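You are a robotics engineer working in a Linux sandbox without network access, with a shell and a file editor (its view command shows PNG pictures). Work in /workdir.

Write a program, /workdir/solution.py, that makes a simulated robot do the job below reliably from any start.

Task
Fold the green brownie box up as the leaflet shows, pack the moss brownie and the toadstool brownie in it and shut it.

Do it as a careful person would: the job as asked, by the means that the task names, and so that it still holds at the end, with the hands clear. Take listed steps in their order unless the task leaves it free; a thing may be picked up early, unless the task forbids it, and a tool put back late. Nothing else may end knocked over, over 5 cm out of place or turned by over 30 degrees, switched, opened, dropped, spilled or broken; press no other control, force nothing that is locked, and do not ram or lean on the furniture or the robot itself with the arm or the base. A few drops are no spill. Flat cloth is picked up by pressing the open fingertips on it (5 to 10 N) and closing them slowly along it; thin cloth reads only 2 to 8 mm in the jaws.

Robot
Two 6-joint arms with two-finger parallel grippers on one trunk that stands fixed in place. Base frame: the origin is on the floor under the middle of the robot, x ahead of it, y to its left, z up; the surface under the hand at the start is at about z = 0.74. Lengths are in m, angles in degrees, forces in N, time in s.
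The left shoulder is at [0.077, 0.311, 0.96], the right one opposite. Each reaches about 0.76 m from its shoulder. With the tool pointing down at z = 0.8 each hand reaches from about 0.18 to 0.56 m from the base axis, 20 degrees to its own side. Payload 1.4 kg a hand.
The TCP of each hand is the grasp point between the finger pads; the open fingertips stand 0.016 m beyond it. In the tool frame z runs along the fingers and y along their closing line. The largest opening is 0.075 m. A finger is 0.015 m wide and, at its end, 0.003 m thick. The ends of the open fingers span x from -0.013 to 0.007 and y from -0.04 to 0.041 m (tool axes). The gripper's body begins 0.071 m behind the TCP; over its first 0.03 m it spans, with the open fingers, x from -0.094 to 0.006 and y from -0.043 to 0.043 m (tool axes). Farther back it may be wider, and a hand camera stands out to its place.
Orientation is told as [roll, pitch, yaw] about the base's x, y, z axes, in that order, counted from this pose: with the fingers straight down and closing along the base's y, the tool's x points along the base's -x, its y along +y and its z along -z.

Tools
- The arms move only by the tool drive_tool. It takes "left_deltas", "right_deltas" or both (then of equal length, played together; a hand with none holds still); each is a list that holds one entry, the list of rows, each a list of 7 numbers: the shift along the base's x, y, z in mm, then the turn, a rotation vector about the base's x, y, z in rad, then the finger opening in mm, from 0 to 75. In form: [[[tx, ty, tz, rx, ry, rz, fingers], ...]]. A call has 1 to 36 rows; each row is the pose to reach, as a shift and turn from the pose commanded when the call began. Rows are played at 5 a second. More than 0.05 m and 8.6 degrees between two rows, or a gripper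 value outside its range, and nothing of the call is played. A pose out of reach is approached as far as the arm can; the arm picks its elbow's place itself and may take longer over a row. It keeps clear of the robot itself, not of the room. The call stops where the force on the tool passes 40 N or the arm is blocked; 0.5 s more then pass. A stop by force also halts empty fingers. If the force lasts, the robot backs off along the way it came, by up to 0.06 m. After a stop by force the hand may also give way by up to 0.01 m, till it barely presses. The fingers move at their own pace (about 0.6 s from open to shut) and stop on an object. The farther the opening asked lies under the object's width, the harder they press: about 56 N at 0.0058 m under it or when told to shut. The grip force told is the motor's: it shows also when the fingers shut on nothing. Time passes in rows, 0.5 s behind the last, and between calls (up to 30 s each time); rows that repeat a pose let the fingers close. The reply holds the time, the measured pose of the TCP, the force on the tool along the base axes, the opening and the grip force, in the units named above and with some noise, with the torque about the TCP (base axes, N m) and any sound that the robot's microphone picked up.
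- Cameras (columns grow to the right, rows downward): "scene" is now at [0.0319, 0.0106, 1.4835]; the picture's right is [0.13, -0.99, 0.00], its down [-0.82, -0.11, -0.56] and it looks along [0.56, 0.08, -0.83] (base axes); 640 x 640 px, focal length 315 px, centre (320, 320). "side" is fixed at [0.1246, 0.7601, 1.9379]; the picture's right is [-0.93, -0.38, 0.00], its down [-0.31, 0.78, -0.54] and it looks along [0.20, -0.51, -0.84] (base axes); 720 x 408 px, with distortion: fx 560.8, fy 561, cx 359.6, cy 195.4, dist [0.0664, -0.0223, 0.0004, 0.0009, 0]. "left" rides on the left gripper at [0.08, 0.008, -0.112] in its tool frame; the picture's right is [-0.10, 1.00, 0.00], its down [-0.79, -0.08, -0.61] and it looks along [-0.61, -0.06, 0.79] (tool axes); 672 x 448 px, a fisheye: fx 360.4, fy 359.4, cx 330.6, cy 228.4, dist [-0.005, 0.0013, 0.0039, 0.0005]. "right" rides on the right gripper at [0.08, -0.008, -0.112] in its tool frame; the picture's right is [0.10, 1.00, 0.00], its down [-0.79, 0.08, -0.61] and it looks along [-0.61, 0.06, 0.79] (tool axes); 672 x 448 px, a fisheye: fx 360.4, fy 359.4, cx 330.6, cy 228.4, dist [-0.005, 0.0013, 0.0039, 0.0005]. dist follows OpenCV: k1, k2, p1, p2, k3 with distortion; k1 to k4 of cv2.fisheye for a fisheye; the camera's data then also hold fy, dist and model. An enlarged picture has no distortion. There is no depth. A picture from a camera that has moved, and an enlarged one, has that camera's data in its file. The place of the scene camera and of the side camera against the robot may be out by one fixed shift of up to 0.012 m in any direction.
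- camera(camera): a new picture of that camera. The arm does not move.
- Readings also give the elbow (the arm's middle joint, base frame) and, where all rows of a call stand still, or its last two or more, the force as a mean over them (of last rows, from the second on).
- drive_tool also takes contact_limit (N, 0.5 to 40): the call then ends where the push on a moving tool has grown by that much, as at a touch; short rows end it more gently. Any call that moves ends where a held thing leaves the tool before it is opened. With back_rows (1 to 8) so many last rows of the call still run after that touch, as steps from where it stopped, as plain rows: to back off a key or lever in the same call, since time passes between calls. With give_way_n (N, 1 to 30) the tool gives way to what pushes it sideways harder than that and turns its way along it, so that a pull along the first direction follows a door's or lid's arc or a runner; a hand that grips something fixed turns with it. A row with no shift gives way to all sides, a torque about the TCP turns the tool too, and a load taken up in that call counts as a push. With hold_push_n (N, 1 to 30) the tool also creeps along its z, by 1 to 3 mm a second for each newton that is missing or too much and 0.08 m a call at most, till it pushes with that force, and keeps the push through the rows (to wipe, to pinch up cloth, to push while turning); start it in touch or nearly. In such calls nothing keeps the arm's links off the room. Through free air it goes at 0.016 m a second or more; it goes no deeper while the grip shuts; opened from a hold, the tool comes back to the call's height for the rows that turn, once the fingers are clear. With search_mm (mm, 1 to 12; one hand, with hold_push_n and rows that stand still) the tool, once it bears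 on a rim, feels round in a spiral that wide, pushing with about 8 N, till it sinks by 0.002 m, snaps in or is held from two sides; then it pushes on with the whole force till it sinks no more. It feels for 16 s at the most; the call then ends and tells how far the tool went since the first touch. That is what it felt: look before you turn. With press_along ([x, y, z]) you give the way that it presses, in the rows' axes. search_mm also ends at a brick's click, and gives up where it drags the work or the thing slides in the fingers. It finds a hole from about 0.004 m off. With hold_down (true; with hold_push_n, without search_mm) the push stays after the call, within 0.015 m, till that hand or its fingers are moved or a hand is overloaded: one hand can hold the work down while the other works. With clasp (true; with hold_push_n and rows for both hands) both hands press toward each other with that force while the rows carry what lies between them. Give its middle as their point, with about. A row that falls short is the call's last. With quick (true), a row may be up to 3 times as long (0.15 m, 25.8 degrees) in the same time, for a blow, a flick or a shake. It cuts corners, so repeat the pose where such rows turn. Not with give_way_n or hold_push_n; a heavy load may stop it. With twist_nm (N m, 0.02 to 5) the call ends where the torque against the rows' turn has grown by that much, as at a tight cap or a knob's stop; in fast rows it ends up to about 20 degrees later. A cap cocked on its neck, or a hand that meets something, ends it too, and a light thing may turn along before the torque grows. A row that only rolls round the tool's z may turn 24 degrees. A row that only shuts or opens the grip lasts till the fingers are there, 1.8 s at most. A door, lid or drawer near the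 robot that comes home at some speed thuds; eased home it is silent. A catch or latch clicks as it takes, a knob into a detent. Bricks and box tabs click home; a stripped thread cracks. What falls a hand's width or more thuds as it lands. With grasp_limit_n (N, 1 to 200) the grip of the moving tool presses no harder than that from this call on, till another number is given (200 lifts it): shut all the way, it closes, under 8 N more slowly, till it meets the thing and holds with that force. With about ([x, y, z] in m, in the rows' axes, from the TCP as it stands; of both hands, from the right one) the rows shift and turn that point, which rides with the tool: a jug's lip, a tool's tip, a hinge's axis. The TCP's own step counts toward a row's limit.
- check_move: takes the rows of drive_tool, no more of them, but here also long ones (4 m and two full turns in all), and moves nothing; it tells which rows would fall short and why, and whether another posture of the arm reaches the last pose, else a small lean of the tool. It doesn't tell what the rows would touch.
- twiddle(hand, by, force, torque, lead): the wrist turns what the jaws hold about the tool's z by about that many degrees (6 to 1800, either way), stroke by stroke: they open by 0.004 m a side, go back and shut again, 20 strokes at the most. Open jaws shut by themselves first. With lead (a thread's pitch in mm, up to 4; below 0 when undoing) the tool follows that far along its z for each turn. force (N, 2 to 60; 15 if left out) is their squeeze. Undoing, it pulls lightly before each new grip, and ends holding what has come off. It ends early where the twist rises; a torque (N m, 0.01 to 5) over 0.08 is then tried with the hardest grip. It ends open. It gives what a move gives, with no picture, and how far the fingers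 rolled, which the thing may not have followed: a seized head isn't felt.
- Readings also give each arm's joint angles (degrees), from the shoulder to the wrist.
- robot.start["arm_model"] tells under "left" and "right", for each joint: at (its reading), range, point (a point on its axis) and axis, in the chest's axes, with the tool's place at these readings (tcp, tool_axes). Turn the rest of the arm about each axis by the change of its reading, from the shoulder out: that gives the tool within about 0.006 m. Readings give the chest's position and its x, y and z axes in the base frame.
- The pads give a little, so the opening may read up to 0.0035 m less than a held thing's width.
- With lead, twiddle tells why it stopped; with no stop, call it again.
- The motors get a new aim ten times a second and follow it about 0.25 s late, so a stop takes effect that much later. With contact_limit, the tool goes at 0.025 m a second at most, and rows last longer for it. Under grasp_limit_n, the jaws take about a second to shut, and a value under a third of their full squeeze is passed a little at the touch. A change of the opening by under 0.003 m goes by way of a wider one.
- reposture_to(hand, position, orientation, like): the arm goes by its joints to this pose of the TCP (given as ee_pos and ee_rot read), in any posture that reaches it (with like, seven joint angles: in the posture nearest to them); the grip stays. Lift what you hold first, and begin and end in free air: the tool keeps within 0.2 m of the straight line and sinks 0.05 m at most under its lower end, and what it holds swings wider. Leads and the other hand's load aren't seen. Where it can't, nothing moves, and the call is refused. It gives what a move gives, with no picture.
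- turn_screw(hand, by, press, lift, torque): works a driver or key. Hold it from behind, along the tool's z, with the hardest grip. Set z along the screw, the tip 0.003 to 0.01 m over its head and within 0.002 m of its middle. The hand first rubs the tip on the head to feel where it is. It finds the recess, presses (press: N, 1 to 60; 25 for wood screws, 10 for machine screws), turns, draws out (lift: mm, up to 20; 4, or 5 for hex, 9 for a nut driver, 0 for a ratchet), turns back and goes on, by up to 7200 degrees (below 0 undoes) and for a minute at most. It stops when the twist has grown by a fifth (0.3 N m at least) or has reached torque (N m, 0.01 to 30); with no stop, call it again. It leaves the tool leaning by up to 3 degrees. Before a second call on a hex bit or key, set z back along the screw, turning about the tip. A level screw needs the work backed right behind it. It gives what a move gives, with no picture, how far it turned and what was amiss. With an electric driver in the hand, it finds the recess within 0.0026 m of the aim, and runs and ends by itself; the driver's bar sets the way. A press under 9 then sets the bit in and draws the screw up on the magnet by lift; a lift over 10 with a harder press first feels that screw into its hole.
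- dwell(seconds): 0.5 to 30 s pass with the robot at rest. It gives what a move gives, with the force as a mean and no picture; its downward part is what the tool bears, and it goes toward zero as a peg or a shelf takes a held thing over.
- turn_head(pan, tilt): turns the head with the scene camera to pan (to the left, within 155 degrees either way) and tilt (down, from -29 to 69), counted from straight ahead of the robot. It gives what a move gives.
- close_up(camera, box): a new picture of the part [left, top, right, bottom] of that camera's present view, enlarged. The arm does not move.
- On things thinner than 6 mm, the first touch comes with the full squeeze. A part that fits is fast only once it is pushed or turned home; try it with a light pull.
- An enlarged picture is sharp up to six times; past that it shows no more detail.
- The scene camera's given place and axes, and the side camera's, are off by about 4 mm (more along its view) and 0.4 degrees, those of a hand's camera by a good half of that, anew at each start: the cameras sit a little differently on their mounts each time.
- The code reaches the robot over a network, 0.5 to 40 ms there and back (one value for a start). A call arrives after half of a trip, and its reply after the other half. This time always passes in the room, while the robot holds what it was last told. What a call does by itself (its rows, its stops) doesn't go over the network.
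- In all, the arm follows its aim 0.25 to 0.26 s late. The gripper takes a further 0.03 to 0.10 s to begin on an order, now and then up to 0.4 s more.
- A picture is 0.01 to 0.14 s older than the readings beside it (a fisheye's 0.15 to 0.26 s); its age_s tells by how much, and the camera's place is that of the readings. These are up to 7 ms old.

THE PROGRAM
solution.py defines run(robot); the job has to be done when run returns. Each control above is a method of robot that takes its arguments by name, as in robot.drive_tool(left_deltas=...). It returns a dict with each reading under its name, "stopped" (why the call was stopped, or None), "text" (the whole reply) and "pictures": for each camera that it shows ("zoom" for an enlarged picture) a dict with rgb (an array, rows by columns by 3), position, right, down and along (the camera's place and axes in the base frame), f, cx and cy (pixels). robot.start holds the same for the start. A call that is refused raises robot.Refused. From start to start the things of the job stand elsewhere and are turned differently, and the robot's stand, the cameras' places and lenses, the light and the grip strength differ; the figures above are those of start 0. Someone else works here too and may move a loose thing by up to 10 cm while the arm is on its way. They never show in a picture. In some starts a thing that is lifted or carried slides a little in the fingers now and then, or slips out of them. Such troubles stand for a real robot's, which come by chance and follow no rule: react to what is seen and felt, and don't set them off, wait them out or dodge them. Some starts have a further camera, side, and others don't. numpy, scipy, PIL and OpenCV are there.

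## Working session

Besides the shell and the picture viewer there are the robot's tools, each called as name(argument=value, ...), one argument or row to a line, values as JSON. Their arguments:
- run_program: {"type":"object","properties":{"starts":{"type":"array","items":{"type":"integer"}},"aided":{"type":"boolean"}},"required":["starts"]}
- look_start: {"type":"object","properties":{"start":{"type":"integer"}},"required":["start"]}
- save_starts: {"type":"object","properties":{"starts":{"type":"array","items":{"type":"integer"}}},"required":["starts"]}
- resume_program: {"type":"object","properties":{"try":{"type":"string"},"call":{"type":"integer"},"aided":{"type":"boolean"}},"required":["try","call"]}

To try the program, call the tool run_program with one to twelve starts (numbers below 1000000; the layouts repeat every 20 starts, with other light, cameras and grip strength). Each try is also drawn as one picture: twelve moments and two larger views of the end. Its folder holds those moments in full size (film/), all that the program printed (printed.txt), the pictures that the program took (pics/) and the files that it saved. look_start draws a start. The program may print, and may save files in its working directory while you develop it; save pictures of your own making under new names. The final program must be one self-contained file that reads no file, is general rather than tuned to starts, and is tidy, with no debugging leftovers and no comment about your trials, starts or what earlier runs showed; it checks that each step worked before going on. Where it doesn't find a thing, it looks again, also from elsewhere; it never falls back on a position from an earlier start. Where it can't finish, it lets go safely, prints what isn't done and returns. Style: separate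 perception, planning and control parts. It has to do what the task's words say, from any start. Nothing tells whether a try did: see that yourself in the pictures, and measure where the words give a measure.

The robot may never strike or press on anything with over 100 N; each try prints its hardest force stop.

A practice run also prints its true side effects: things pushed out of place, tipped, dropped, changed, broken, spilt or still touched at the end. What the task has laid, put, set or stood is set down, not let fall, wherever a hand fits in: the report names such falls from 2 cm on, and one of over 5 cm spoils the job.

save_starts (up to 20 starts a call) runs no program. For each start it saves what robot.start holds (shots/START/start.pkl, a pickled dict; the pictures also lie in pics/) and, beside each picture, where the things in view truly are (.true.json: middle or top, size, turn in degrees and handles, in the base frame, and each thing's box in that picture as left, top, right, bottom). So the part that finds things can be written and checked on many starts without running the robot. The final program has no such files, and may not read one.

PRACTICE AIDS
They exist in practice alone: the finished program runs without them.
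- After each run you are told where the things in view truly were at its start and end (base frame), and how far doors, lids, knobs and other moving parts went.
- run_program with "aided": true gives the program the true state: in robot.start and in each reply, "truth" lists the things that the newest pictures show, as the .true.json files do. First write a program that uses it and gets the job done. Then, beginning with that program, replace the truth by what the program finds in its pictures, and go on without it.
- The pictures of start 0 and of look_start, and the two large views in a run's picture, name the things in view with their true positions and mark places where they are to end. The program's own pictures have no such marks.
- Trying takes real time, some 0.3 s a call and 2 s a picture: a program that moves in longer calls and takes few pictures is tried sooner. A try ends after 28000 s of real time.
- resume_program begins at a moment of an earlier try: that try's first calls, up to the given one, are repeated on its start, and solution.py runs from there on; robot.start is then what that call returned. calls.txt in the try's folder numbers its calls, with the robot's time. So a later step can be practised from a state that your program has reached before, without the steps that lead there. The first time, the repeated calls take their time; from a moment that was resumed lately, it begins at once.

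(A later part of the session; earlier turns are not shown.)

```bash
cd /workdir && sed -n 1,260p dev/src/e_job.py
```

```text
# ====================================================== the job =======================================================

class Job:
    EARS = ("near front ear", "far front ear", "far back ear", "near back ear")
    FRONT = ("front wall", "wall top", "inner wall")
    LID = ("back wall", "lid", "flap", "near wing", "far wing")
    TUCKED, SHUT = {"back wall": 88, "lid": 78, "flap": 95}, {"back wall": 89, "lid": 88, "flap": 91}
    CARRY = 115  # height at which a brownie clears the walls even if it hangs askew

    def __init__(self, robot):
        self.belief = Belief()
        self.arms = Arms(robot, self.belief)
        self.eyes = Eyes(self.arms, self.belief)
        self.pinning = set()    # hands that press the card onto the table
        self.tray_grip = None   # the left hand's pose in the card's frame while it holds the tray
        self.picked_at = None   # its pose where it took the brownie that it holds
        self.packed = set()
        self.lost, self.shut = True, False

    def stages(self):
        """What is to be done, in order: its name, its test, the step that does it, and the angles that it leaves."""
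        def folded(name, least, *later):  # once a later crease is folded there is no going back
            return lambda: self.angle(name) >= least or any(self.angle(crease) > 30 for crease in later)

        sides, ajar = ("near side", "far side"), {"back wall": 42, "lid": 2}
        return [
            ("find the card", lambda: not self.lost, self.survey, {}),
            *[(f"loosen the {n}", folded(n, 6.5), partial(self.loosen_side, n), {n: 8}) for n in sides],
            *[(f"fold the {n} up", folded(n, 88, *ears_of(n)), partial(self.fold_side, n),
               {n: 93, **dict.fromkeys(ears_of(n), -42)}) for n in sides[::-1]],
            *[(f"fold the {n} in", folded(n, 80, "front wall"), partial(self.fold_ear, n), {n: 88, PANELS[n][0]: 90})
              for n in self.EARS],
            ("roll the front wall over", lambda: self.angle(*self.FRONT) > 225, self.roll_wall,
             dict(zip(self.FRONT, (88, 80, 60)))),
            ("click its tabs home", self.clicked, self.click_wall, dict(zip(self.FRONT, (90, 80, 98)))),
            *[(f"fold the {n} up", partial(self.wing_is_up, n), partial(self.fold_wing, n), {**ajar, n: 93})
              for n in ("far wing", "near wing")],
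            ("fold the flap up", folded("flap", 45), self.fold_flap, {**ajar, "flap": 56}),
            *[(f"pack the {n}", partial(self.packed.__contains__, n), partial(self.pack, n), {}) for n in BERTHS],
            ("tuck the lid in", lambda: flap_inside(self.belief.angles), self.tuck_lid, self.TUCKED),
            ("press the lid shut", lambda: self.shut, self.press_lid, self.SHUT)]

    def run(self, tries=8):
        stages, tried = self.stages(), Counter()
        while undone := [stage for stage in stages if not stage[1]()]:
            name, _, step, goal = undone[0]
            tried[name] += 1
            if tried[name] > tries:
                self.clear_off()
                print("Not done: " + "; ".join(stage[0] for stage in undone) + ".")
                return
            self.attempt(name, step, goal)
        print("The box is folded, packed and shut.")

    def attempt(self, name, step, goal):
        before = {crease: self.angle(crease) for crease in goal}
        if not self.lost:
            self.eyes.doubts = [before]
        try:
            step()
        except Stumble as trouble:
            print(f"Trying to {name}: {trouble}")
            self.recover(before, goal)

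    # ------------------------------------------------- common moves -------------------------------------------------

    def angle(self, *names):
        return sum(self.belief.angles[name] for name in names)

    def move(self, pace=30.0, spin=6.0, free=True, **paths):
        """As Arms.move, with the steps in the card's frame."""
        self.arms.move(pace, spin, free, **{h: [step.placed(self.belief.base) for step in path]
                                            for h, path in paths.items()})

    def approach(self, hand, T, gap, height=110):
        """Goes to a pose by the card and looks whether the card is still there."""
        goal = self.belief.base @ T
        self.arms.travel(height, **{hand: (goal, gap)})
        self.eyes.look(hand)
        if apart(goal, self.belief.base @ T)[0] > 22:
            raise Stumble("the card has been moved")

    def lies_at(self, spot, distance=28, angle=8):
        return np.all(np.less(apart(self.belief.base, spot), (distance, angle)))

    def off(self, hand, step):
        """How far the hand has stayed from this step, along the card's axes."""
        return (inv(self.belief.base) @ self.arms.pose(hand) - step.T)[:3, 3]

    def rise(self, hand, height, gap=None):
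        T = self.arms.pose(hand)
        self.arms.move(free=False, **{hand: [Step(T, rows=4 if self.arms.loaded(hand) else 1),
                                             Step(leaned_within_reach(hand, lifted(T, height)), gap)]})
        self.pinning.discard(hand)

    def pin(self, hand, T, gap=0, force=18):
        """Presses the card onto the table with the fingertips."""
        self.approach(hand, lifted(T, 25), gap, 130)
        self.arms.reach(hand, self.belief.base @ lifted(T, 8), tolerance=3)
        self.move(free=False, **{hand: [Step(lifted(T, -4), rows=3)]})
        self.arms.press(hand, force, 8)
        self.pinning.add(hand)
        self.belief.stir(3, 1)

    def grasp(self, hand, limit, widths=(0.8, 6)):
        if not widths[0] < self.arms.jaws(hand, 0, limit) < widths[1]:
            raise Stumble(f"the {hand} jaws closed to {self.arms.gap(hand):.1f} mm")

    def park(self, *hands):
        self.arms.travel(170, **{h: (parked(h), 75) for h in hands})

    def clear_off(self):
        """Sets down and lets go of whatever is held and takes both hands away."""
        def let_go(hand):
            self.arms.press(hand, 0)
            self.arms.jaws(hand, max(self.arms.gap(hand) + 15, 25))
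            self.arms.move(free=False, **{hand: [Step(leaned_within_reach(hand, backed(self.arms.pose(hand), 55)))]})

        def put_back():
            self.arms.travel(self.CARRY, left=(lifted(self.picked_at, 20), None))
            self.arms.move(free=False, left=[Step(self.picked_at, rows=4)])

        moves = [partial(let_go, "right"), partial(let_go, "left"), partial(self.park, "right"),
                 partial(self.park, "left")]
        if self.picked_at is not None and self.arms.holds_brownie("left"):
            moves.insert(1, put_back)
        if self.tray_grip is not None:
            moves.insert(1, partial(self.move_tray, (bearing(self.belief.base[:3, 0]), 0)))
        for move in moves:
            with suppress(Stumble):
                move()
        self.tray_grip, self.picked_at, self.arms.carrying, self.pinning = None, None, False, set()

    def recover(self, before, goal):
        """Lets go and finds out afresh how the card lies, given the angles before a step and those it was to leave."""
        self.clear_off()
        if self.lost:
            return
        sprung = {name: lasting_fold(self.angle(name)) for name in before}
        self.eyes.doubts = [before, goal, sprung, {name: (before[name] + goal[name]) / 2 for name in before}]
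        self.belief.stir(15, 6)
        self.belief.loosen(before, 10)
        for cameras in (("scene", *HANDS), ("scene",)):
            with suppress(Stumble):
                return self.eyes.look(*cameras)
        self.lost = True

    def survey(self):
        self.park(*HANDS)
        self.arms.wait(0.5)
        for hand in HANDS:
            self.eyes.view(hand)
        self.eyes.find_card()
        self.lost = False

    # --------------------------------------------------- the tray ---------------------------------------------------

    def drag_blank(self, spot, *tolerances):
        """Drags the blank under two fingertips to where the hands can work on it, unless it lies there."""
        for _ in range(5):
            if self.lies_at(spot, *tolerances):
                return
            if "left" in self.pinning:
                self.rise("left", 100)
            self.pin("right", blank_presser(self.belief.base, spot, self.angle(*SIDE_PUSHER) < 45), 75, 14)
            grip = inv(self.belief.base) @ self.arms.pose("right")
            for stage in drag_stages(self.belief.base, spot, grip):
                self.arms.slide("right", stage, 14)
            lag = apply(self.arms.pose("right"), TIP) - apply(spot @ grip, TIP)
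            self.belief.put(flattened(shift(*lag) @ spot), 12, 5)
            self.rise("right", 50)
            self.eyes.look("scene", "right")
        raise Stumble("the blank doesn't follow")

    def loosen_side(self, name):
        """Pinches a flat side between its rim and the base and rolls it, so that it stays a little off the table."""
        self.drag_blank(BLANK_SPOTS[name], 15, 5)
        self.approach("right", side_pinch(name, 25)[0], 75, 100)
        base, (down, outer) = self.belief.base, side_pinch(name, 1)
        axis = -PANELS[name][1][0] * base[:3, 1]
        self.arms.reach("right", base @ lifted(down, 8))
        self.move(right=[Step(down, rows=3), Step(lifted(down, -4), push=-18 * Z, at=outer, rows=7)])
        moments = []
        for _ in range(16):  # roll on the outer tip till the inner one bears as well
            moments.append(self.arms.tip_moment("right") @ axis)
            if moments[-1] < max(moments) - 0.6:
                break
            self.arms.nudge("right", axis, 0.6)
        gap = self.arms.jaws("right", WALL - 12, 20, rows=1)
        T, inner = self.arms.pose("right"), outer * [1, -gap / 75, 1]
        self.arms.move(spin=8, right=[Step(about(apply(T, inner), axis, roll) @ T, push=-17 * Z, at=inner)
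                                      for roll in (7, 14, 21, 28, 34)])
        self.arms.jaws("right", 75)
        self.rise("right", 60)
        self.belief.stir(7, 2)
        self.belief.expect({name: 8}, 5)
        self.eyes.look("scene", "right")

    def fold_side(self, name):
        """One hand holds the base down; a finger of the other bends the side over till it will stay upright."""
        hand, ears, first = SIDE_PUSHER[name], ears_of(name), self.angle(name) - 25 if self.angle(name) > 55 else 0
        self.drag_blank(BLANK_SPOTS["far side"], 20, 7)
        self.approach(hand, lifted(side_pusher(name, first, 50 if first else 76).T, 25), 75, 130)
        self.pin(OTHER[hand], BASE_HOLD[OTHER[hand]])
        self.eyes.look(hand)
        if first:
            entry = [side_pusher(name, first)]
        else:
            self.arms.reach(hand, self.belief.base @ lifted(side_pusher(name, 0, 74).T, 6))
            self.arms.reach(hand, self.belief.base @ side_pusher(name, 1, 73).T)
            entry = [side_pusher(name, 2, 48, 3, 90)] * 4  # the rim has to bear on the finger to be taken along
        stroke = [side_pusher(name, angle, 50, 4, max(angle, 70)) for angle in np.linspace(first + 10, 140, 14)]
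        self.move(8, free=False, **{hand: entry + stroke})
        for force in (10, 15):
            self.move(free=False, **{hand: [side_pusher(name, angle, 52, force * share, facing) for angle, share, facing
                                            in np.linspace((145, 0.6, 132), (165, 1, 147), 6)]})
            self.arms.wait(9)
            self.belief.stir(3, 1, 0.6)
            self.belief.expect({name: 152}, 10)
            self.belief.expect(dict.fromkeys(ears, -45), 30)
            self.eyes.look(hand, "scene", guesses=[{name: 160, **dict.fromkeys(ears, -74)},
                                                   {name: 140, **dict.fromkeys(ears, -10)}])
            if self.angle(name) < 100:
                raise Stumble("the finger missed the side")
            if self.angle(name) > 151:
                break
        way_back = [side_pusher(name, angle, 54) for angle in np.linspace(155, 82, 6)]
        self.move(15, free=False, **{hand: way_back + [Step(lifted(way_back[-1].T, 50), 50)]})
        self.belief.expect({name: lasting_fold(self.angle(name))}, 4)
        self.belief.expect({ear: -lasting_fold(-self.angle(ear)) for ear in ears}, 12)
        self.rise(OTHER[hand], 110)
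        self.belief.stir(4, 1.5)
        self.eyes.look(hand, "scene")

    def fold_ear(self, name, bend=152):
        """The left hand holds the blank down; the right takes the ear from above and turns it on its crease."""
        side = PANELS[name][0]
        self.drag_blank(BLANK_SPOTS["far side"])
        if "left" not in self.pinning:
            self.approach("right", at([0, -60, 130], leaning(0, -10)), 44, 130)
            self.pin("left", WALL_HOLD)

        def facing():  # the wrist may not turn as far back as the ear lies
            angles = max(self.angle(name), -12) + np.arange(0, 40, 2)
            margins = [joint_margin("right", self.belief.base @ ear_grip(name, 90, angle)) for angle in angles]
            return angles[np.argmax(np.minimum(margins, 7))]

        def grip(depth):
            return ear_grip(name, self.angle(side), self.angle(name), depth, facing())

        self.approach("right", grip(-15), 44)
        self.move(right=[Step(grip(20))])
        self.grasp("right", 30)
        first, lean = facing(), self.angle(side)
        self.move(spin=8, free=False, right=[Step(ear_grip(name, np.interp(a, [first, first + 30], [lean, 87]), a))
                                             for a in np.linspace(first, bend, 22)])
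        self.arms.wait(8)
        self.move(spin=8, free=False, right=[Step(ear_grip(name, np.interp(a, [90, 120], [89, 87]), a))
```

```bash
cd /workdir && sed -n 260,612p dev/src/e_job.py
```

```text
        self.move(spin=8, free=False, right=[Step(ear_grip(name, np.interp(a, [90, 120], [89, 87]), a))
                                             for a in np.linspace(bend, 90, 9)[1:]])
        self.arms.jaws("right", 24, rows=2)
        self.move(right=[Step(ear_grip(name, 89, 90, -30))])
        self.belief.stir(2.5, 1, 0.5)
        self.belief.expect({name: 88}, 6)
        self.belief.expect({side: 88}, 3)
        self.eyes.look("right")

    def roll_wall(self):
        """The right hand holds the tray by its near side while the left raises the front wall and rolls it over."""
        self.raise_wall()
        done = min(110, self.angle(*self.FRONT[1:]))
        self.move(7, 4, False, left=[wall_roller(roll, min(roll / 15, 6)) for roll in (45, 62, 78, 92, 106, 120)
                                     if roll > done])
        for force in (13, 20):  # the sides may lean in a little and have to be wedged apart
            if self.off("left", wall_roller(120, 0))[2] > 9:
                self.move(free=False, left=[wall_roller(120, force)] * 4)
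        self.move(7, 4, False, left=[wall_roller(135, 5), wall_roller(150, 4)])
        self.belief.stir(3, 1.5, 0.7)
        self.belief.expect({"front wall": 90, "near side": 90, "far side": 90, **dict.fromkeys(self.EARS[:2], 90)}, 1.5)
        self.belief.expect({"wall top": 85, "inner wall": 65}, 10)
        if self.off("left", wall_roller(150, 0))[2] > 18:
            raise Stumble("the inner wall didn't go over the ears")
        self.eyes.look("left", "scene")
        self.move(free=False, left=[Step(wall_grip(30), 24, rows=4)])
        self.arms.press("right", 0, 3)
        self.arms.jaws("right", 24, rows=2)
        self.move(right=[Step(backed(side_grip(28), 80))])
        self.belief.stir(4, 2, 0.6)

    def raise_wall(self):
        """Tips the tray back to get a finger under the inner wall, raises the wall and slides the tray to its spot."""
        first, roll = max(14, self.angle("front wall") - 10), self.angle(*self.FRONT[1:])
        flat, under = first < 15, wall_raiser(first, roll)
        if flat:
            self.drag_blank(BLANK_SPOTS["far side"])
        if "left" in self.pinning:
            self.rise("left", 40)
        self.approach("right", side_grip(-15), 36)
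        self.approach("left", shift(0, 35, 15) @ under.T, under.gap, 60 if flat else 150)
        self.move(right=[Step(side_grip(28))])
        self.grasp("right", 200)
        grip = inv(self.belief.base) @ self.arms.pose("right")
        tipped = about([0, -HALF, 0], X, 10 if flat else 0) @ grip
        self.move(free=False, right=[Step(tipped, rows=4)], left=[Step(shift(0, 32, 0) @ under.T, rows=4)])
        self.move(12, left=[under])
        self.move(free=False, right=[Step(grip, rows=3), Step(grip, push=-10 * Z, rows=4)])
        stroke = [wall_raiser(wall, roll, 2 if roll < 35 else 5) for wall in np.linspace(first, 86, 12)]
        self.move(14, free=False, left=stroke)
        stages = [blend(self.belief.base, tray_at(TRAY_YAW, 0), s) for s in np.linspace(0, 1, 12)]
        self.arms.move(free=False, right=[Step(B @ grip, push=-3 * Z) for B in stages],
                       left=[stroke[-1].placed(B) for B in stages])
        self.arms.press("right", 10)
        self.belief.put(flattened(self.arms.pose("right") @ inv(grip)), 5, 2.5, 0.7)
        self.belief.expect({"front wall": 85, **dict.fromkeys(self.FRONT[1:], max(roll, 12) / 2)}, 7)
        self.belief.loosen(("near side", *self.EARS[:2]), 3)
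        self.eyes.look("scene", "left", "right")
        if self.angle("front wall") < 65:
            raise Stumble("the finger missed the wall")

    def clicked(self):
        return "click" in self.arms.heard

    def click_wall(self):
        """Squeezes the rolled wall low down, presses on it and eases the grip, so that the tabs drop into the slots."""
        self.park("right")
        if apart(self.arms.pose("left"), self.belief.base @ wall_grip(30))[0] > 25:
            self.approach("left", wall_grip(80, 62), 56)
        else:
            self.eyes.look("left", "scene")
        self.move(free=False, left=[Step(wall_grip(30, 66), 44, rows=3), Step(wall_grip(10, 66), rows=4)])
        for _ in range(2):
            self.move(free=False, left=[Step(wall_grip(10), 30, rows=3)])
            self.grasp("left", 200, (3, 16))
            self.move(free=False, left=[Step(wall_grip(12), rows=4)])
            self.arms.press("left", 12)
            for limit in (20, 8, 5):
                if not self.clicked():
                    self.arms.jaws("left", 0, limit, rows=4)
            self.arms.press("left", 0, 3)
            if self.clicked():
                break
        self.belief.stir(5, 2)
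        self.belief.expect({"wall top": 80, "inner wall": 98}, 10)
        if not self.clicked():  # the wall springs open, and narrow jaws would lift the tray by it
            self.move(free=False, left=[Step(wall_grip(20, 70), 75, rows=5), Step(wall_grip(78, 76), rows=4)])
            raise Stumble("the tabs didn't click")
        self.arms.move(free=False, left=[Step(self.arms.pose("left"), 30, rows=4)])
        self.move(left=[Step(wall_grip(78), 36)])
        self.eyes.look("left", "scene")

    # ---------------------------------------------------- the lid ---------------------------------------------------

    def take_tray(self, grip=wall_grip(22)):
        if apart(self.arms.pose("left"), lifted(self.belief.base @ grip, 56))[0] > 20:
            self.approach("left", lifted(grip, 56), 36)
        self.move(left=[Step(lifted(grip, 56), 36), Step(grip)])
        self.grasp("left", 25, (5, 14))
        self.belief.stir(3, 1.5)
        self.eyes.look("left")
        self.tray_grip = inv(self.belief.base) @ self.arms.pose("left")

    def release_tray(self):
        if self.tray_grip is not None:
            self.arms.press("left", 0, 3)
            self.arms.jaws("left", 30, rows=2)
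            self.tray_grip = None
            self.rise("left", 62)
            self.belief.stir(4, 2)

    def restore_tray(self):
        """Slides the tray back to its spot if it has been moved."""
        spot = tray_at(TRAY_YAW, 0)
        if not self.lies_at(spot):
            grips = [wall_grip(26, x=x, tilt=tilt) for x, tilt in ((-10, 18), (-30, 30), (-40, 42), (20, 12), (40, 0))]
            self.take_tray(handiest("left", grips, (self.belief.base, self.belief.base, spot)))
            self.move_tray((TRAY_YAW, 0))
            self.release_tray()
            self.eyes.look("left", "scene")

    def hold_tray(self):
        if self.tray_grip is None:
            self.restore_tray()
            self.take_tray()

    def tray_step(self, yaw, tilt):
        return Step(tray_at(yaw, tilt) @ self.tray_grip, push=-4 * Z)

    def move_tray(self, *places):
        """Takes the held tray through these (yaw, tilt)."""
        self.arms.move(spin=5, free=False, left=[self.tray_step(*place) for place in places])
        self.note_tray(places[-1][1])

    def note_tray(self, tilt):
        if self.arms.gap("left") < 3:
            self.tray_grip = None
            raise Stumble("the tray slipped out of the left hand")
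        base = self.arms.pose("left") @ inv(self.tray_grip)
        self.belief.put(base if tilt else flattened(base), 4, 2, 2.5 if tilt else 0.5)

    def take_lid_part(self, grip, gap):
        """Takes a wing or the flap, at the pose grip(), from behind the lid with the right hand."""
        self.eyes.look("scene", "left")
        self.arms.swing("right", [leaned_within_reach("right", backed(self.belief.base @ grip(), 70))], gap)
        self.eyes.look("right")
        self.arms.reach("right", leaned_within_reach("right", backed(self.belief.base @ grip(), 35)), tolerance=4)
        self.move(15, right=[Step(grip())])
        self.grasp("right", 200)

    def leave_lid_part(self):
        self.arms.jaws("right", 30, rows=2)
        self.arms.move(right=[Step(backed(self.arms.pose("right"), 55))])
        self.eyes.look("scene", "right")
        self.arms.move(right=[Step(backed(self.arms.pose("right"), 30))])

    def wing_is_up(self, name):
        return self.angle(name) >= 88 or flap_inside(self.belief.angles)

    def fold_wing(self, name, bend=159):
        """With the tray tipped forward the lid hangs in the air, and the right hand can take a wing and turn it."""
        def lead(*states):  # each is the tray's tilt and the angles of back wall, lid and wing
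            states = between(states)
            grips = [tray_at(WING_YAW, tilt) @ wing_grip(name, {"back wall": wall, "lid": lid, name: wing})
                     for tilt, wall, lid, wing in states]
            self.arms.move(45, 9, False, left=[self.tray_step(WING_YAW, tilt) for tilt in states[:, 0]],
                           right=[Step(T) for T in grips])

        self.hold_tray()
        flat = self.angle("back wall") < 25
        tilt = 45 if flat else max(0, 60 - self.angle("back wall", "lid"))
        ahead = backed(tray_at(WING_YAW, tilt) @ wing_grip(name, self.belief.angles), 85)
        self.arms.swing("right", [ahead], 50)
        if flat:
            self.move_tray((-5, 0), (-5, 20), (-12, 35), (-25, 45), (WING_YAW, 45))
        else:
            self.move_tray((WING_YAW, tilt))
        self.belief.loosen(("back wall", "lid"), 2)
        self.take_lid_part(lambda: wing_grip(name, self.belief.angles), 50)
        state = (tilt, self.angle("back wall"), self.angle("lid"), self.angle(name))
        if flat:
            lead(state, (0, 60, 4, 10), (0, 101, -11, 10))
            self.arms.wait(6)
            state = (0, 101, -11, 10)
        if name == "far wing":
            bent, end = (0, 68, 4, bend), (15, 48, 2, 93)
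            lead(state, (0, 68, 4, max(80, state[3])), bent)
        else:
            bent, end = (*state[:3], bend), (*state[:3], 93)
            lead(state, bent)
        self.arms.wait(12)
        lead(bent, end)
        self.note_tray(end[0])
        self.belief.expect({name: 93, "back wall": 40 if flat else self.angle("back wall")}, 6)
        self.belief.loosen(("lid", "flap"), 3)
        self.leave_lid_part()

    def fold_flap(self, bend=100):
        """Folds the flap only part of the way: its spring is what will hold the lid shut."""
        def lead(*states):
            self.move(spin=8, free=False, right=[Step(flap_grip(dict(zip(self.LID, s)))) for s in between(states)])

        self.hold_tray()
        self.move_tray((bearing(self.belief.base[:3, 0]), 0), (TRAY_YAW, 0))
        self.belief.loosen(("back wall", "lid"), 2)
        self.take_lid_part(lambda: flap_grip(self.belief.angles), 60)
        wall, lid, flap = (self.angle(name) for name in self.LID[:3])
        lead((wall, lid, flap), (wall + 4, lid - 4, bend))
        self.arms.wait(6)
        lead((wall + 4, lid - 4, bend), (wall, lid, 56))
        self.note_tray(0)
        self.belief.expect({"flap": 56}, 6)
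        self.belief.loosen(("back wall", "lid"), 2)
        self.leave_lid_part()

    # ---------------------------------------------- packing and shutting --------------------------------------------

    def pack(self, name):
        self.release_tray()
        self.restore_tray()
        self.park(*HANDS)
        self.eyes.look("scene")
        brownie = self.eyes.find_brownie(name)
        if not self.lies_well(brownie):
            self.carry(name, brownie)
            self.park("left")
            self.belief.stir(3, 1.5)
            self.eyes.look("scene")
            brownie = self.eyes.find_brownie(name)
        if self.lies_well(brownie):
            self.packed.add(name)

    def lies_well(self, brownie):
        """Whether it lies in the tray and leaves room for the wings and the flap."""
        corners = apply(inv(self.belief.base) @ brownie, block((-0.5, 0.5), (-0.5, 0.5), (0,)) * BROWNIE)
        return np.abs(corners[:, 0]).max() < 63 and -HALF < corners[:, 1].min() and corners[:, 1].max() < 50

    def carry(self, name, brownie):
        opening = 60 if in_tray(self.belief.base, brownie) else 72
        for _ in range(3):
            brownie, tilt, roll = brownie_pick(brownie)
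            self.arms.travel(110, left=(lifted(brownie_grip(brownie, tilt, roll), 40), opening))
            self.arms.wait(0.5)
            expected, brownie = brownie, self.eyes.measure_brownie(self.eyes.view("left"), name, brownie, 110)
            if brownie is None:
                raise Stumble(f"the {name} isn't under the hand")
            distance, angle = apart(expected, brownie)
            if distance < 15 and angle < 10:
                break
        grip = brownie_grip(brownie, tilt, roll)
        self.arms.reach("left", lifted(grip, 20))
        self.arms.move(free=False, left=[Step(grip, rows=3)])
        self.arms.jaws("left", 0, 3, rows=5)  # it is soft, and breaks at some 9 N
        if not self.arms.holds_brownie("left"):
            raise Stumble(f"the jaws missed the {name}")
        pitch = max(0, BERTH_TILT - tilt)  # it turns level between the pads as it is set down
        berth = brownie_grip(BERTHS[name], tilt + pitch, roll)
        self.picked_at, self.arms.carrying = grip, True
        for _ in range(3):
            over = self.belief.base @ lifted(berth, 90 + 0.6 * pitch)
            self.arms.travel(self.CARRY, left=(leaned_within_reach("left", over), None))
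            self.eyes.look("left")
            if not self.arms.holds_brownie("left"):
                raise Stumble(f"the {name} slipped out of the hand")
            if apart(over, self.belief.base @ lifted(berth, 90 + 0.6 * pitch))[0] < 8:
                break
        self.arms.reach("left", self.belief.base @ lifted(berth, 26 + 0.3 * pitch))
        self.move(8, free=False, left=[Step(lifted(berth, 0.5), rows=4)])
        self.picked_at, self.arms.carrying = None, False
        self.arms.jaws("left", 56)
        self.move(15, left=[Step(lifted(berth, 30)), Step(lifted(berth, 80))])

    def lid_angle(self):
        return self.angle("back wall", "lid")

    def tuck_lid(self):
        """The right hand swings the lid forward against the left, which then tucks the flap in."""
        self.release_tray()
        self.restore_tray()
        self.approach("left", fence(92), 0)
        self.move(left=[Step(fence(74.5))])
        behind = lid_pusher(min(50, self.angle("back wall") + self.angle("lid") / 3), 0, 20, 30, 22).T
        way = [upper_tip_at(-260, 220, 70, 1, 30, 15), upper_tip_at(-250, 100, 35, 1, 30, 15), behind]
        self.arms.swing("right", [self.belief.base @ T for T in way], 30)
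        self.move(free=False, right=LID_RAISE)
        lead = self.lower_lid(LID_RAISE[-1], 0)
        self.move(left=[Step(fence(115)), flap_pusher(115, 150)])
        self.belief.stir(5, 3, 0.5)
        self.belief.expect({"back wall": 89}, 3)
        self.belief.expect({"lid": 55}, 8)
        self.eyes.look("scene", "left", "right")
        if self.lid_angle() < 132:
            raise Stumble("the wings didn't go in")
        home = FLAP_HOME.placed(shift(*self.poise_flap()))
        self.move(5, free=False, left=[home], right=[LID_DOWN.placed(shift(0, 0, lead))])
        self.lower_lid(LID_DOWN, lead)
        self.move(free=False, left=[flap_pusher(95, 90)])
        self.belief.stir(4, 2, 0.5)
        self.belief.expect(self.TUCKED, 6)
        self.eyes.look("scene", "left", guesses=[{"lid": 75, "flap": 62}])
        if not flap_inside(self.belief.angles):
            raise Stumble("the flap didn't go in")
        self.move(left=[flap_pusher(95, 150), Step(lid_presser(135))])

    def lower_lid(self, step, lead):
        """Aims the right hand ever lower till it is down at this step; gives the height that it adds to the aim."""
        for _ in range(4):
            if (above := self.off("right", step)[2]) < 2.5:
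                break
            lead -= 0.8 * above
            self.move(free=False, right=[step.placed(shift(0, 0, lead))])
        return lead

    def poise_flap(self):
        """Swings the flap in over the front wall and sees that it is far enough in; gives what it adds to the aim."""
        above, *swing, swung = flap_swing(self.belief.angles)
        self.move(left=[above])
        self.move(12, free=False, left=swing)
        lead = np.zeros(3)  # the arm and the tray both give way
        for step, lid in ((swung, self.angle("lid")), (FLAP_POISED, 63)):
            for _ in range(4):
                self.move(8, free=False, left=[step.placed(shift(*lead))])
                lead -= self.off("left", step) * [0, 0.7, 0.7]
                self.belief.stir(3, 1.5, 0.5)
                self.belief.expect({"back wall": 89}, 2)
                self.belief.expect({"lid": lid, "flap": 106}, 8)
                self.eyes.look("scene", "left", guesses=[{"flap": 58}])
                if self.angle("flap") < 75:
                    raise Stumble("the finger slipped off the flap")
                if self.off("left", step)[1] < 3.5:
                    break
        return lead

    def press_lid(self):
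        """Presses the lid home and holds it till its crease has given."""
        if apart(self.arms.pose("left"), self.belief.base @ lid_presser(135))[0] > 25:
            self.approach("left", lid_presser(135), 0, 170)
        self.move(free=False, left=[Step(lid_presser(66), rows=10), Step(lid_presser(65), push=-8 * Z, rows=5)])
        if self.off("left", Step(lid_presser(65)))[2] > 2:
            self.arms.press("left", 15)
        self.arms.move(free=False, right=[Step(backed(self.arms.pose("right"), 60))])
        self.arms.wait(15)
        self.rise("left", 55)
        self.park(*HANDS)
        self.arms.wait(5)
        self.belief.stir(4, 2)
        self.belief.expect(self.SHUT, 5)
        self.eyes.look("scene", guesses=[{"lid": 72, "flap": 99}, {"back wall": 52, "lid": 48, "flap": 60}])
        self.shut = self.lid_angle() > 174 and flap_inside(self.belief.angles)


def run(robot):
    Job(robot).run()
```

```bash
cd /workdir && cat dev/src/c_planning.py
```

```text
# ====================================================== planning ======================================================
# Poses of the tool in the card's frame, unless a base is given.

BLANK_SPOTS = {"near side": on_table(414, -215, -6), "far side": on_table(372, -215, -3)}
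TRAY_SPOT, TRAY_YAW, WING_YAW = (400, -110), -3, -35


class Step:
    """A pose to pass, with the jaws' opening and the force that the tool's point `at` is to put on the work."""

    def __init__(self, T, gap=None, push=(0, 0, 0), at=TIP, rows=1):
        self.T, self.gap, self.push, self.at, self.rows = T, gap, np.asarray(push, float), np.asarray(at, float), rows

    def placed(self, base):
        return Step(base @ self.T, self.gap, base[:3, :3] @ self.push, self.at, self.rows)


def at(point, R, local=TIP):
    """The pose with orientation R that has the tool's point `local` at `point`."""
    return pose(R, np.asarray(point, float) - R @ np.asarray(local, float))


def pad_at(point, R, toward, gap):
    """Likewise for the tip of the finger that lies toward the given direction."""
    return at(point, R, TIP + np.sign(R[:, 1] @ toward) * gap / 2 * Y)


def aimed(azimuth, tilt, spin):
    """Fingers tilted from straight down toward an azimuth, and spun about their own axis."""
    return turn(Z, azimuth) @ turn(Y, -tilt) @ turn(Z, spin) @ TOOL_DOWN


def leaning(about_x, about_y, spin=0):
    return turn(Y, about_y) @ turn(X, about_x) @ turn(Z, spin) @ TOOL_DOWN


def tool_axes(across, along):
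    return np.column_stack([across, np.cross(along, across), along])


def lifted(T, height):
    return shift(0, 0, height) @ T


def backed(T, distance):
    return T @ shift(0, 0, -distance)


def between(states, step=6):
    """States filled in between the given ones, without the first."""
    return np.vstack([np.linspace(a, b, int(np.abs(np.subtract(b, a)).max() / step) + 2)[1:]
                      for a, b in zip(states, states[1:])])


def comfortable(hand, T, spare=8):
    """Whether the arm reaches this pose with degrees to spare, and gripper and camera clear the robot's platform."""
    clear = all(x > 222 + spare or z > 880 for x, _, z in apply(T, [(80, 0, -112), (-14, 0, -70)]))
    return clear and joint_margin(hand, T) > spare


def parked(hand):
    return at([270, 430 if hand == "left" else -450, 920], TOOL_DOWN)


def tray_at(yaw, tilt):
    """The tray at its work spot, tipped forward over its front edge."""
    return on_table(*TRAY_SPOT, yaw) @ about([0, HALF + CARD / 2, 0], X, -tilt)


def handiest(hand, options, bases):
    """The first of these poses that the arm reaches best wherever the card lies on its way."""
    return max(options, key=lambda T: sum(comfortable(hand, lifted(B @ T, z)) for B in bases for z in (-20, 40)))


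def blank_presser(base, goal, flat):
    """The open fingertips astride a crease near its end, where the table resists a turn least."""
    points = [(-55, -HALF), (55, -HALF), (0, -HALF), (55, -200), (-55, -135)][0 if flat else 3:]
    options = [at([*point, CARD], aimed(0, tilt, 0)) for tilt in (0, 10, 20, -10, 30, -20) for point in points]
    return handiest("right", options, (base, base, goal))


def drag_stages(base, goal, grip):
    """Poses of the dragging hand. Card turns under it only while it slides, and lags; so the hand turns further than
    the card has to, and a short drag goes out and back."""
    start, end = base @ grip, goal @ grip
    swing = bearing((inv(base) @ goal)[:3, 0])
    end = about(apply(end, TIP), Z, 0.4 * swing) @ end
    if abs(swing) < 3 or apart(start, end)[0] > 5 * abs(swing):
        return [end]
    detour = max((spot[0, 3] - goal[0, 3] for spot in BLANK_SPOTS.values()), key=abs)
    return [shift(detour, 0, 0) @ blend(start, end, 0.5), end]


def side_pinch(name, height):
    """Open jaws astride a flat side, the outer tip on the table; gives the pose and that tip in the tool's frame."""
    outward = PANELS[name][1][0]
    R = turn(Z, 90 - 90 * outward) @ turn(Y, 5) @ turn(Z, 90 * outward) @ TOOL_DOWN
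    outer = TIP + np.sign(R[0, 1] * outward) * 37.5 * Y
    return at([outward * (HALF + WALL + 5), -25, height], R, outer), outer


SIDE_PUSHER = {"far side": "right", "near side": "left"}
BASE_HOLD = {"left": at([-25, 25, CARD], aimed(-60, 36, -90)), "right": at([22, -28, CARD], leaning(25, 4, 90))}
WALL_HOLD = at([10, 183, CARD], aimed(-85, 40, 90))


def side_pusher(name, angle, radius=50, force=0, facing=None):
    """One finger's pad behind a side that stands at this angle; it pushes square to the angle `facing`, if given."""
    outward, (c, s) = PANELS[name][1][0], unit(angle)
    if name == "far side":
        R, y = leaning(20, 10, 90), -25
    else:
        R, y = leaning(-35, np.interp(angle, [20, 110], [-12, -30]), -90), 28
    gap = np.interp(angle, [30, 90], [75, 28])
    T = pad_at([outward * (HALF + radius * c), y, radius * s + 2.5], R, outward * X, gap)
    c, s = unit(facing or angle)
    return Step(T, gap, force * np.array([-outward * s, 0, c]))


def ear_grip(name, side_angle, ear_angle, depth=20, facing=None):
    """Jaws over an ear's upper edge, turned as for the ear's angle `facing` if that is given."""
    side, (_, end) = PANELS[name][:2]
    outward = PANELS[side][1][0]
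    flat = at([outward * (132.5 - depth), end * 110, CARD / 2], tool_axes(outward * end * Y, -outward * X))
    T, turned = (panel_poses(np.eye(4), {side: side_angle, name: angle})[name] @ flat
                 for angle in (ear_angle, ear_angle if facing is None else facing))
    return at(apply(T, TIP), turned[:3, :3])


def side_grip(depth):
    """Jaws over the upper edge of the near side, which stands upright."""
    return at([-HALF, -25, WALL + CARD / 2 - depth], leaning(36, 0.4, 90))


def wall_raiser(wall, roll, force=0):
    """Fingertips behind the walls: `wall` is the front wall's angle, `roll` that of the two creases above it."""
    if roll > 35:
        upright = wall_roller(max(roll, 45), 0)
        T = about([0, HALF, CARD / 2], X, wall - 90) @ upright.T
        too_low = max(0, 20 - bearing(-T[1:3, 2]))
        T = about(apply(T, TIP + upright.gap / 2 * Y), X, too_low) @ T
        return Step(T, upright.gap, [0, *force * unit(wall + 90)])
    roll = max(roll, 0.2 * wall)
    heading = wall + roll
    crease = np.array([HALF, CARD / 2]) + WALL * unit(wall) + 6.6 * unit(wall + roll / 2)
    point = crease + 61 * unit(heading) - 18 * unit(max(heading, 58)) + 4 * unit(heading - 90)
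    return Step(at([wall / 3 - 32, *point], leaning(-45, -25)), 0, [0, *force * unit(heading + 90)])


def wall_roller(roll, force):
    """One fingertip on the inner wall; the other comes down behind the front wall and keeps it from falling back."""
    rolls = [45, 62, 78, 92, 120, 150]
    lean, room = np.interp(roll, rolls, [45, 46, 38, 30, 16, 6]), np.interp(roll, rolls, [8, 6, -1, -2, -1, 0])
    crease = np.array([HALF, WALL + CARD / 2]) + 6.6 * unit(90 + min(0.8 * roll, 87))
    point = crease + 38 * unit(90 + roll) + CARD / 2 * unit(roll)
    gap = (HALF + CARD / 2 + room - point[0]) / unit(lean)[0]
    return Step(pad_at([10, *point], leaning(-lean, -25), -Y, gap), gap, [0, -3, -force])


def wall_grip(height, y=68.3, x=-10, tilt=18):
    """Jaws astride the rolled front wall."""
    return at([x, y, height], leaning(0, -tilt))


def wing_grip(name, angles):
    """Jaws on a wing's free end."""
    outward, (c, s) = PANELS[name][1][0], unit(-3 if name == "far wing" else 8)
    R = tool_axes(-np.array([outward * c, s, 0]), np.array([-outward * s, c, 0]))
    return panel_poses(np.eye(4), angles)[name] @ at([outward * 111, -236, CARD / 2], R)


def flap_grip(angles):
    c, s = unit(20)
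    return panel_poses(np.eye(4), angles)["flap"] @ at([0, -294.5, CARD / 2], tool_axes([-c, s, 0], [s, c, 0]))


def brownie_grip(brownie, tilt, roll=0):
    """Jaws on a brownie's long sides, leaning toward its +y end."""
    return brownie @ at([0, -1, 5.5], leaning(-tilt, roll, -90))


BERTHS = {"moss brownie": shift(-28, -7, CARD) @ pose(turn(Y, 3)),
          "toadstool brownie": shift(30, -7, CARD) @ pose(turn(Y, -6))}
BERTH_TILT = 24  # the hand has to lean this much to reach into the tray


def brownie_pick(brownie):
    """The brownie's pose with +y toward the left shoulder, and the tilt and roll with which to take it."""
    if brownie[:3, 1] @ (SHOULDER["left"] - brownie[:3, 3]) < 0:
        brownie = brownie @ pose(turn(Z, 180))
    leans = [(tilt, roll) for tilt in range(-20, 48, 2) for roll in range(-21, 22, 3)]
    leans.sort(key=lambda lean: abs(lean[0] - BERTH_TILT) + 4 * abs(lean[1]))
    for spare in (8, 0):
        for tilt, roll in leans:
            if all(comfortable("left", lifted(brownie_grip(brownie, tilt, roll), z), spare) for z in (-6, 40)):
                return brownie, tilt, roll
    raise Stumble("the brownie is out of reach")


def upper_tip_at(y, z, slope, way, gap, x, lean=-10):
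    """Fingers one above the other, pointing along way * y and down by `slope`."""
    return at([x, y, z], turn(X, way * (90 - slope)) @ turn(Y, lean) @ TOOL_DOWN, TIP + way * gap / 2 * Y)


def lid_pusher(wall, lid, slope, gap, off, force=2):
    """The upper fingertip behind the lid; the lower one ends up behind the back wall."""
    outward = unit(270 - wall - lid)
    point = np.array([-HALF, CARD / 2]) + WALL * unit(180 - wall) + 40 * unit(180 - wall - lid) + off * outward
    return Step(upper_tip_at(*point, slope, 1, gap, 15), gap, [0, *-force * outward], rows=4)


LID_RAISE = [lid_pusher(60, 8, 25, 36, 4.5), lid_pusher(80, 18, 30, 46, 4.5), lid_pusher(90, 30, 33, 52, 4),
             lid_pusher(90, 42, 36, 52, 3), lid_pusher(90, 54, 39, 52, 2)]
LID_DOWN = lid_pusher(90, 79, 52, 52, 2, force=4)


def fence(y):
    """Shut fingers before the front wall."""
    return upper_tip_at(y, 35, 25, -1, 0, 0)


def flap_pusher(y, z, force=0):
    """Shut fingertips on the flap. They push toward the lid's crease, so that the flap turns rather than the lid."""
    return Step(upper_tip_at(y, z, 30, -1, 0, 0), 0, [0, *-force * unit(21)], rows=2)


def flap_swing(angles):
    """From over the flap round its crease, till it hangs over the inside of the tray."""
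    hinge = apply(panel_poses(np.eye(4), angles)["flap"], [0, -PANELS["flap"][2], CARD / 2])[1:]
    lid = 180 - angles["back wall"] - angles["lid"]
    return [flap_pusher(*hinge + 34 * unit(lid - flap), force)
            for flap, force in zip(np.linspace(angles["flap"] - 27, 105, 6), (0, 0, 1, 2.5, 4, 5.5))]


FLAP_POISED, FLAP_HOME = flap_pusher(50, 93, 6), flap_pusher(57, 73, 6)


def flap_inside(angles):
    """Whether the flap's edge is down behind the front wall."""
    _, y, z = apply(panel_poses(np.eye(4), angles)["flap"], [0, *np.min(PANELS["flap"][3], axis=0)[1:], CARD / 2])
    return 30 < y < HALF - 2 and z < WALL - 2


def lid_presser(z):
    return upper_tip_at(34, z, 60, -1, 0, 0, -15)


def joint_path(hand, poses):
    """Poses that lead from each of the given ones to the next by the joints."""
    path = []
    for A, B in zip(poses, poses[1:]):
        first, last = inverse_kinematics(hand, A), inverse_kinematics(hand, B)
        count = int(max(*np.divide(apart(A, B), [35, 7]), np.abs(last - first).max() / 8)) + 1
        path += [tool_pose(hand, q) for q in np.linspace(first, last, count + 1)[1:]]
    return path


def route(hand, start, goal, height, gap):
    """Steps that rise to the height over the table, cross by the joints and come down to the goal."""
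    def raised(T, level):
        return leaned_within_reach(hand, lifted(T, max(0, level - apply(T, TIP)[2])))

    def column(T):
        return [raised(T, z) for z in np.arange(TABLE + height, apply(T, TIP)[2] + 5, -30)[::-1]]

    up, down = column(start), column(goal)[::-1] + [goal]
    across = [raised(T, TABLE + height) for T in joint_path(hand, [(up or [start])[-1], down[0]])[:-1]]
    return [Step(T) for T in up] + [Step(T, gap) for T in across + down]
```

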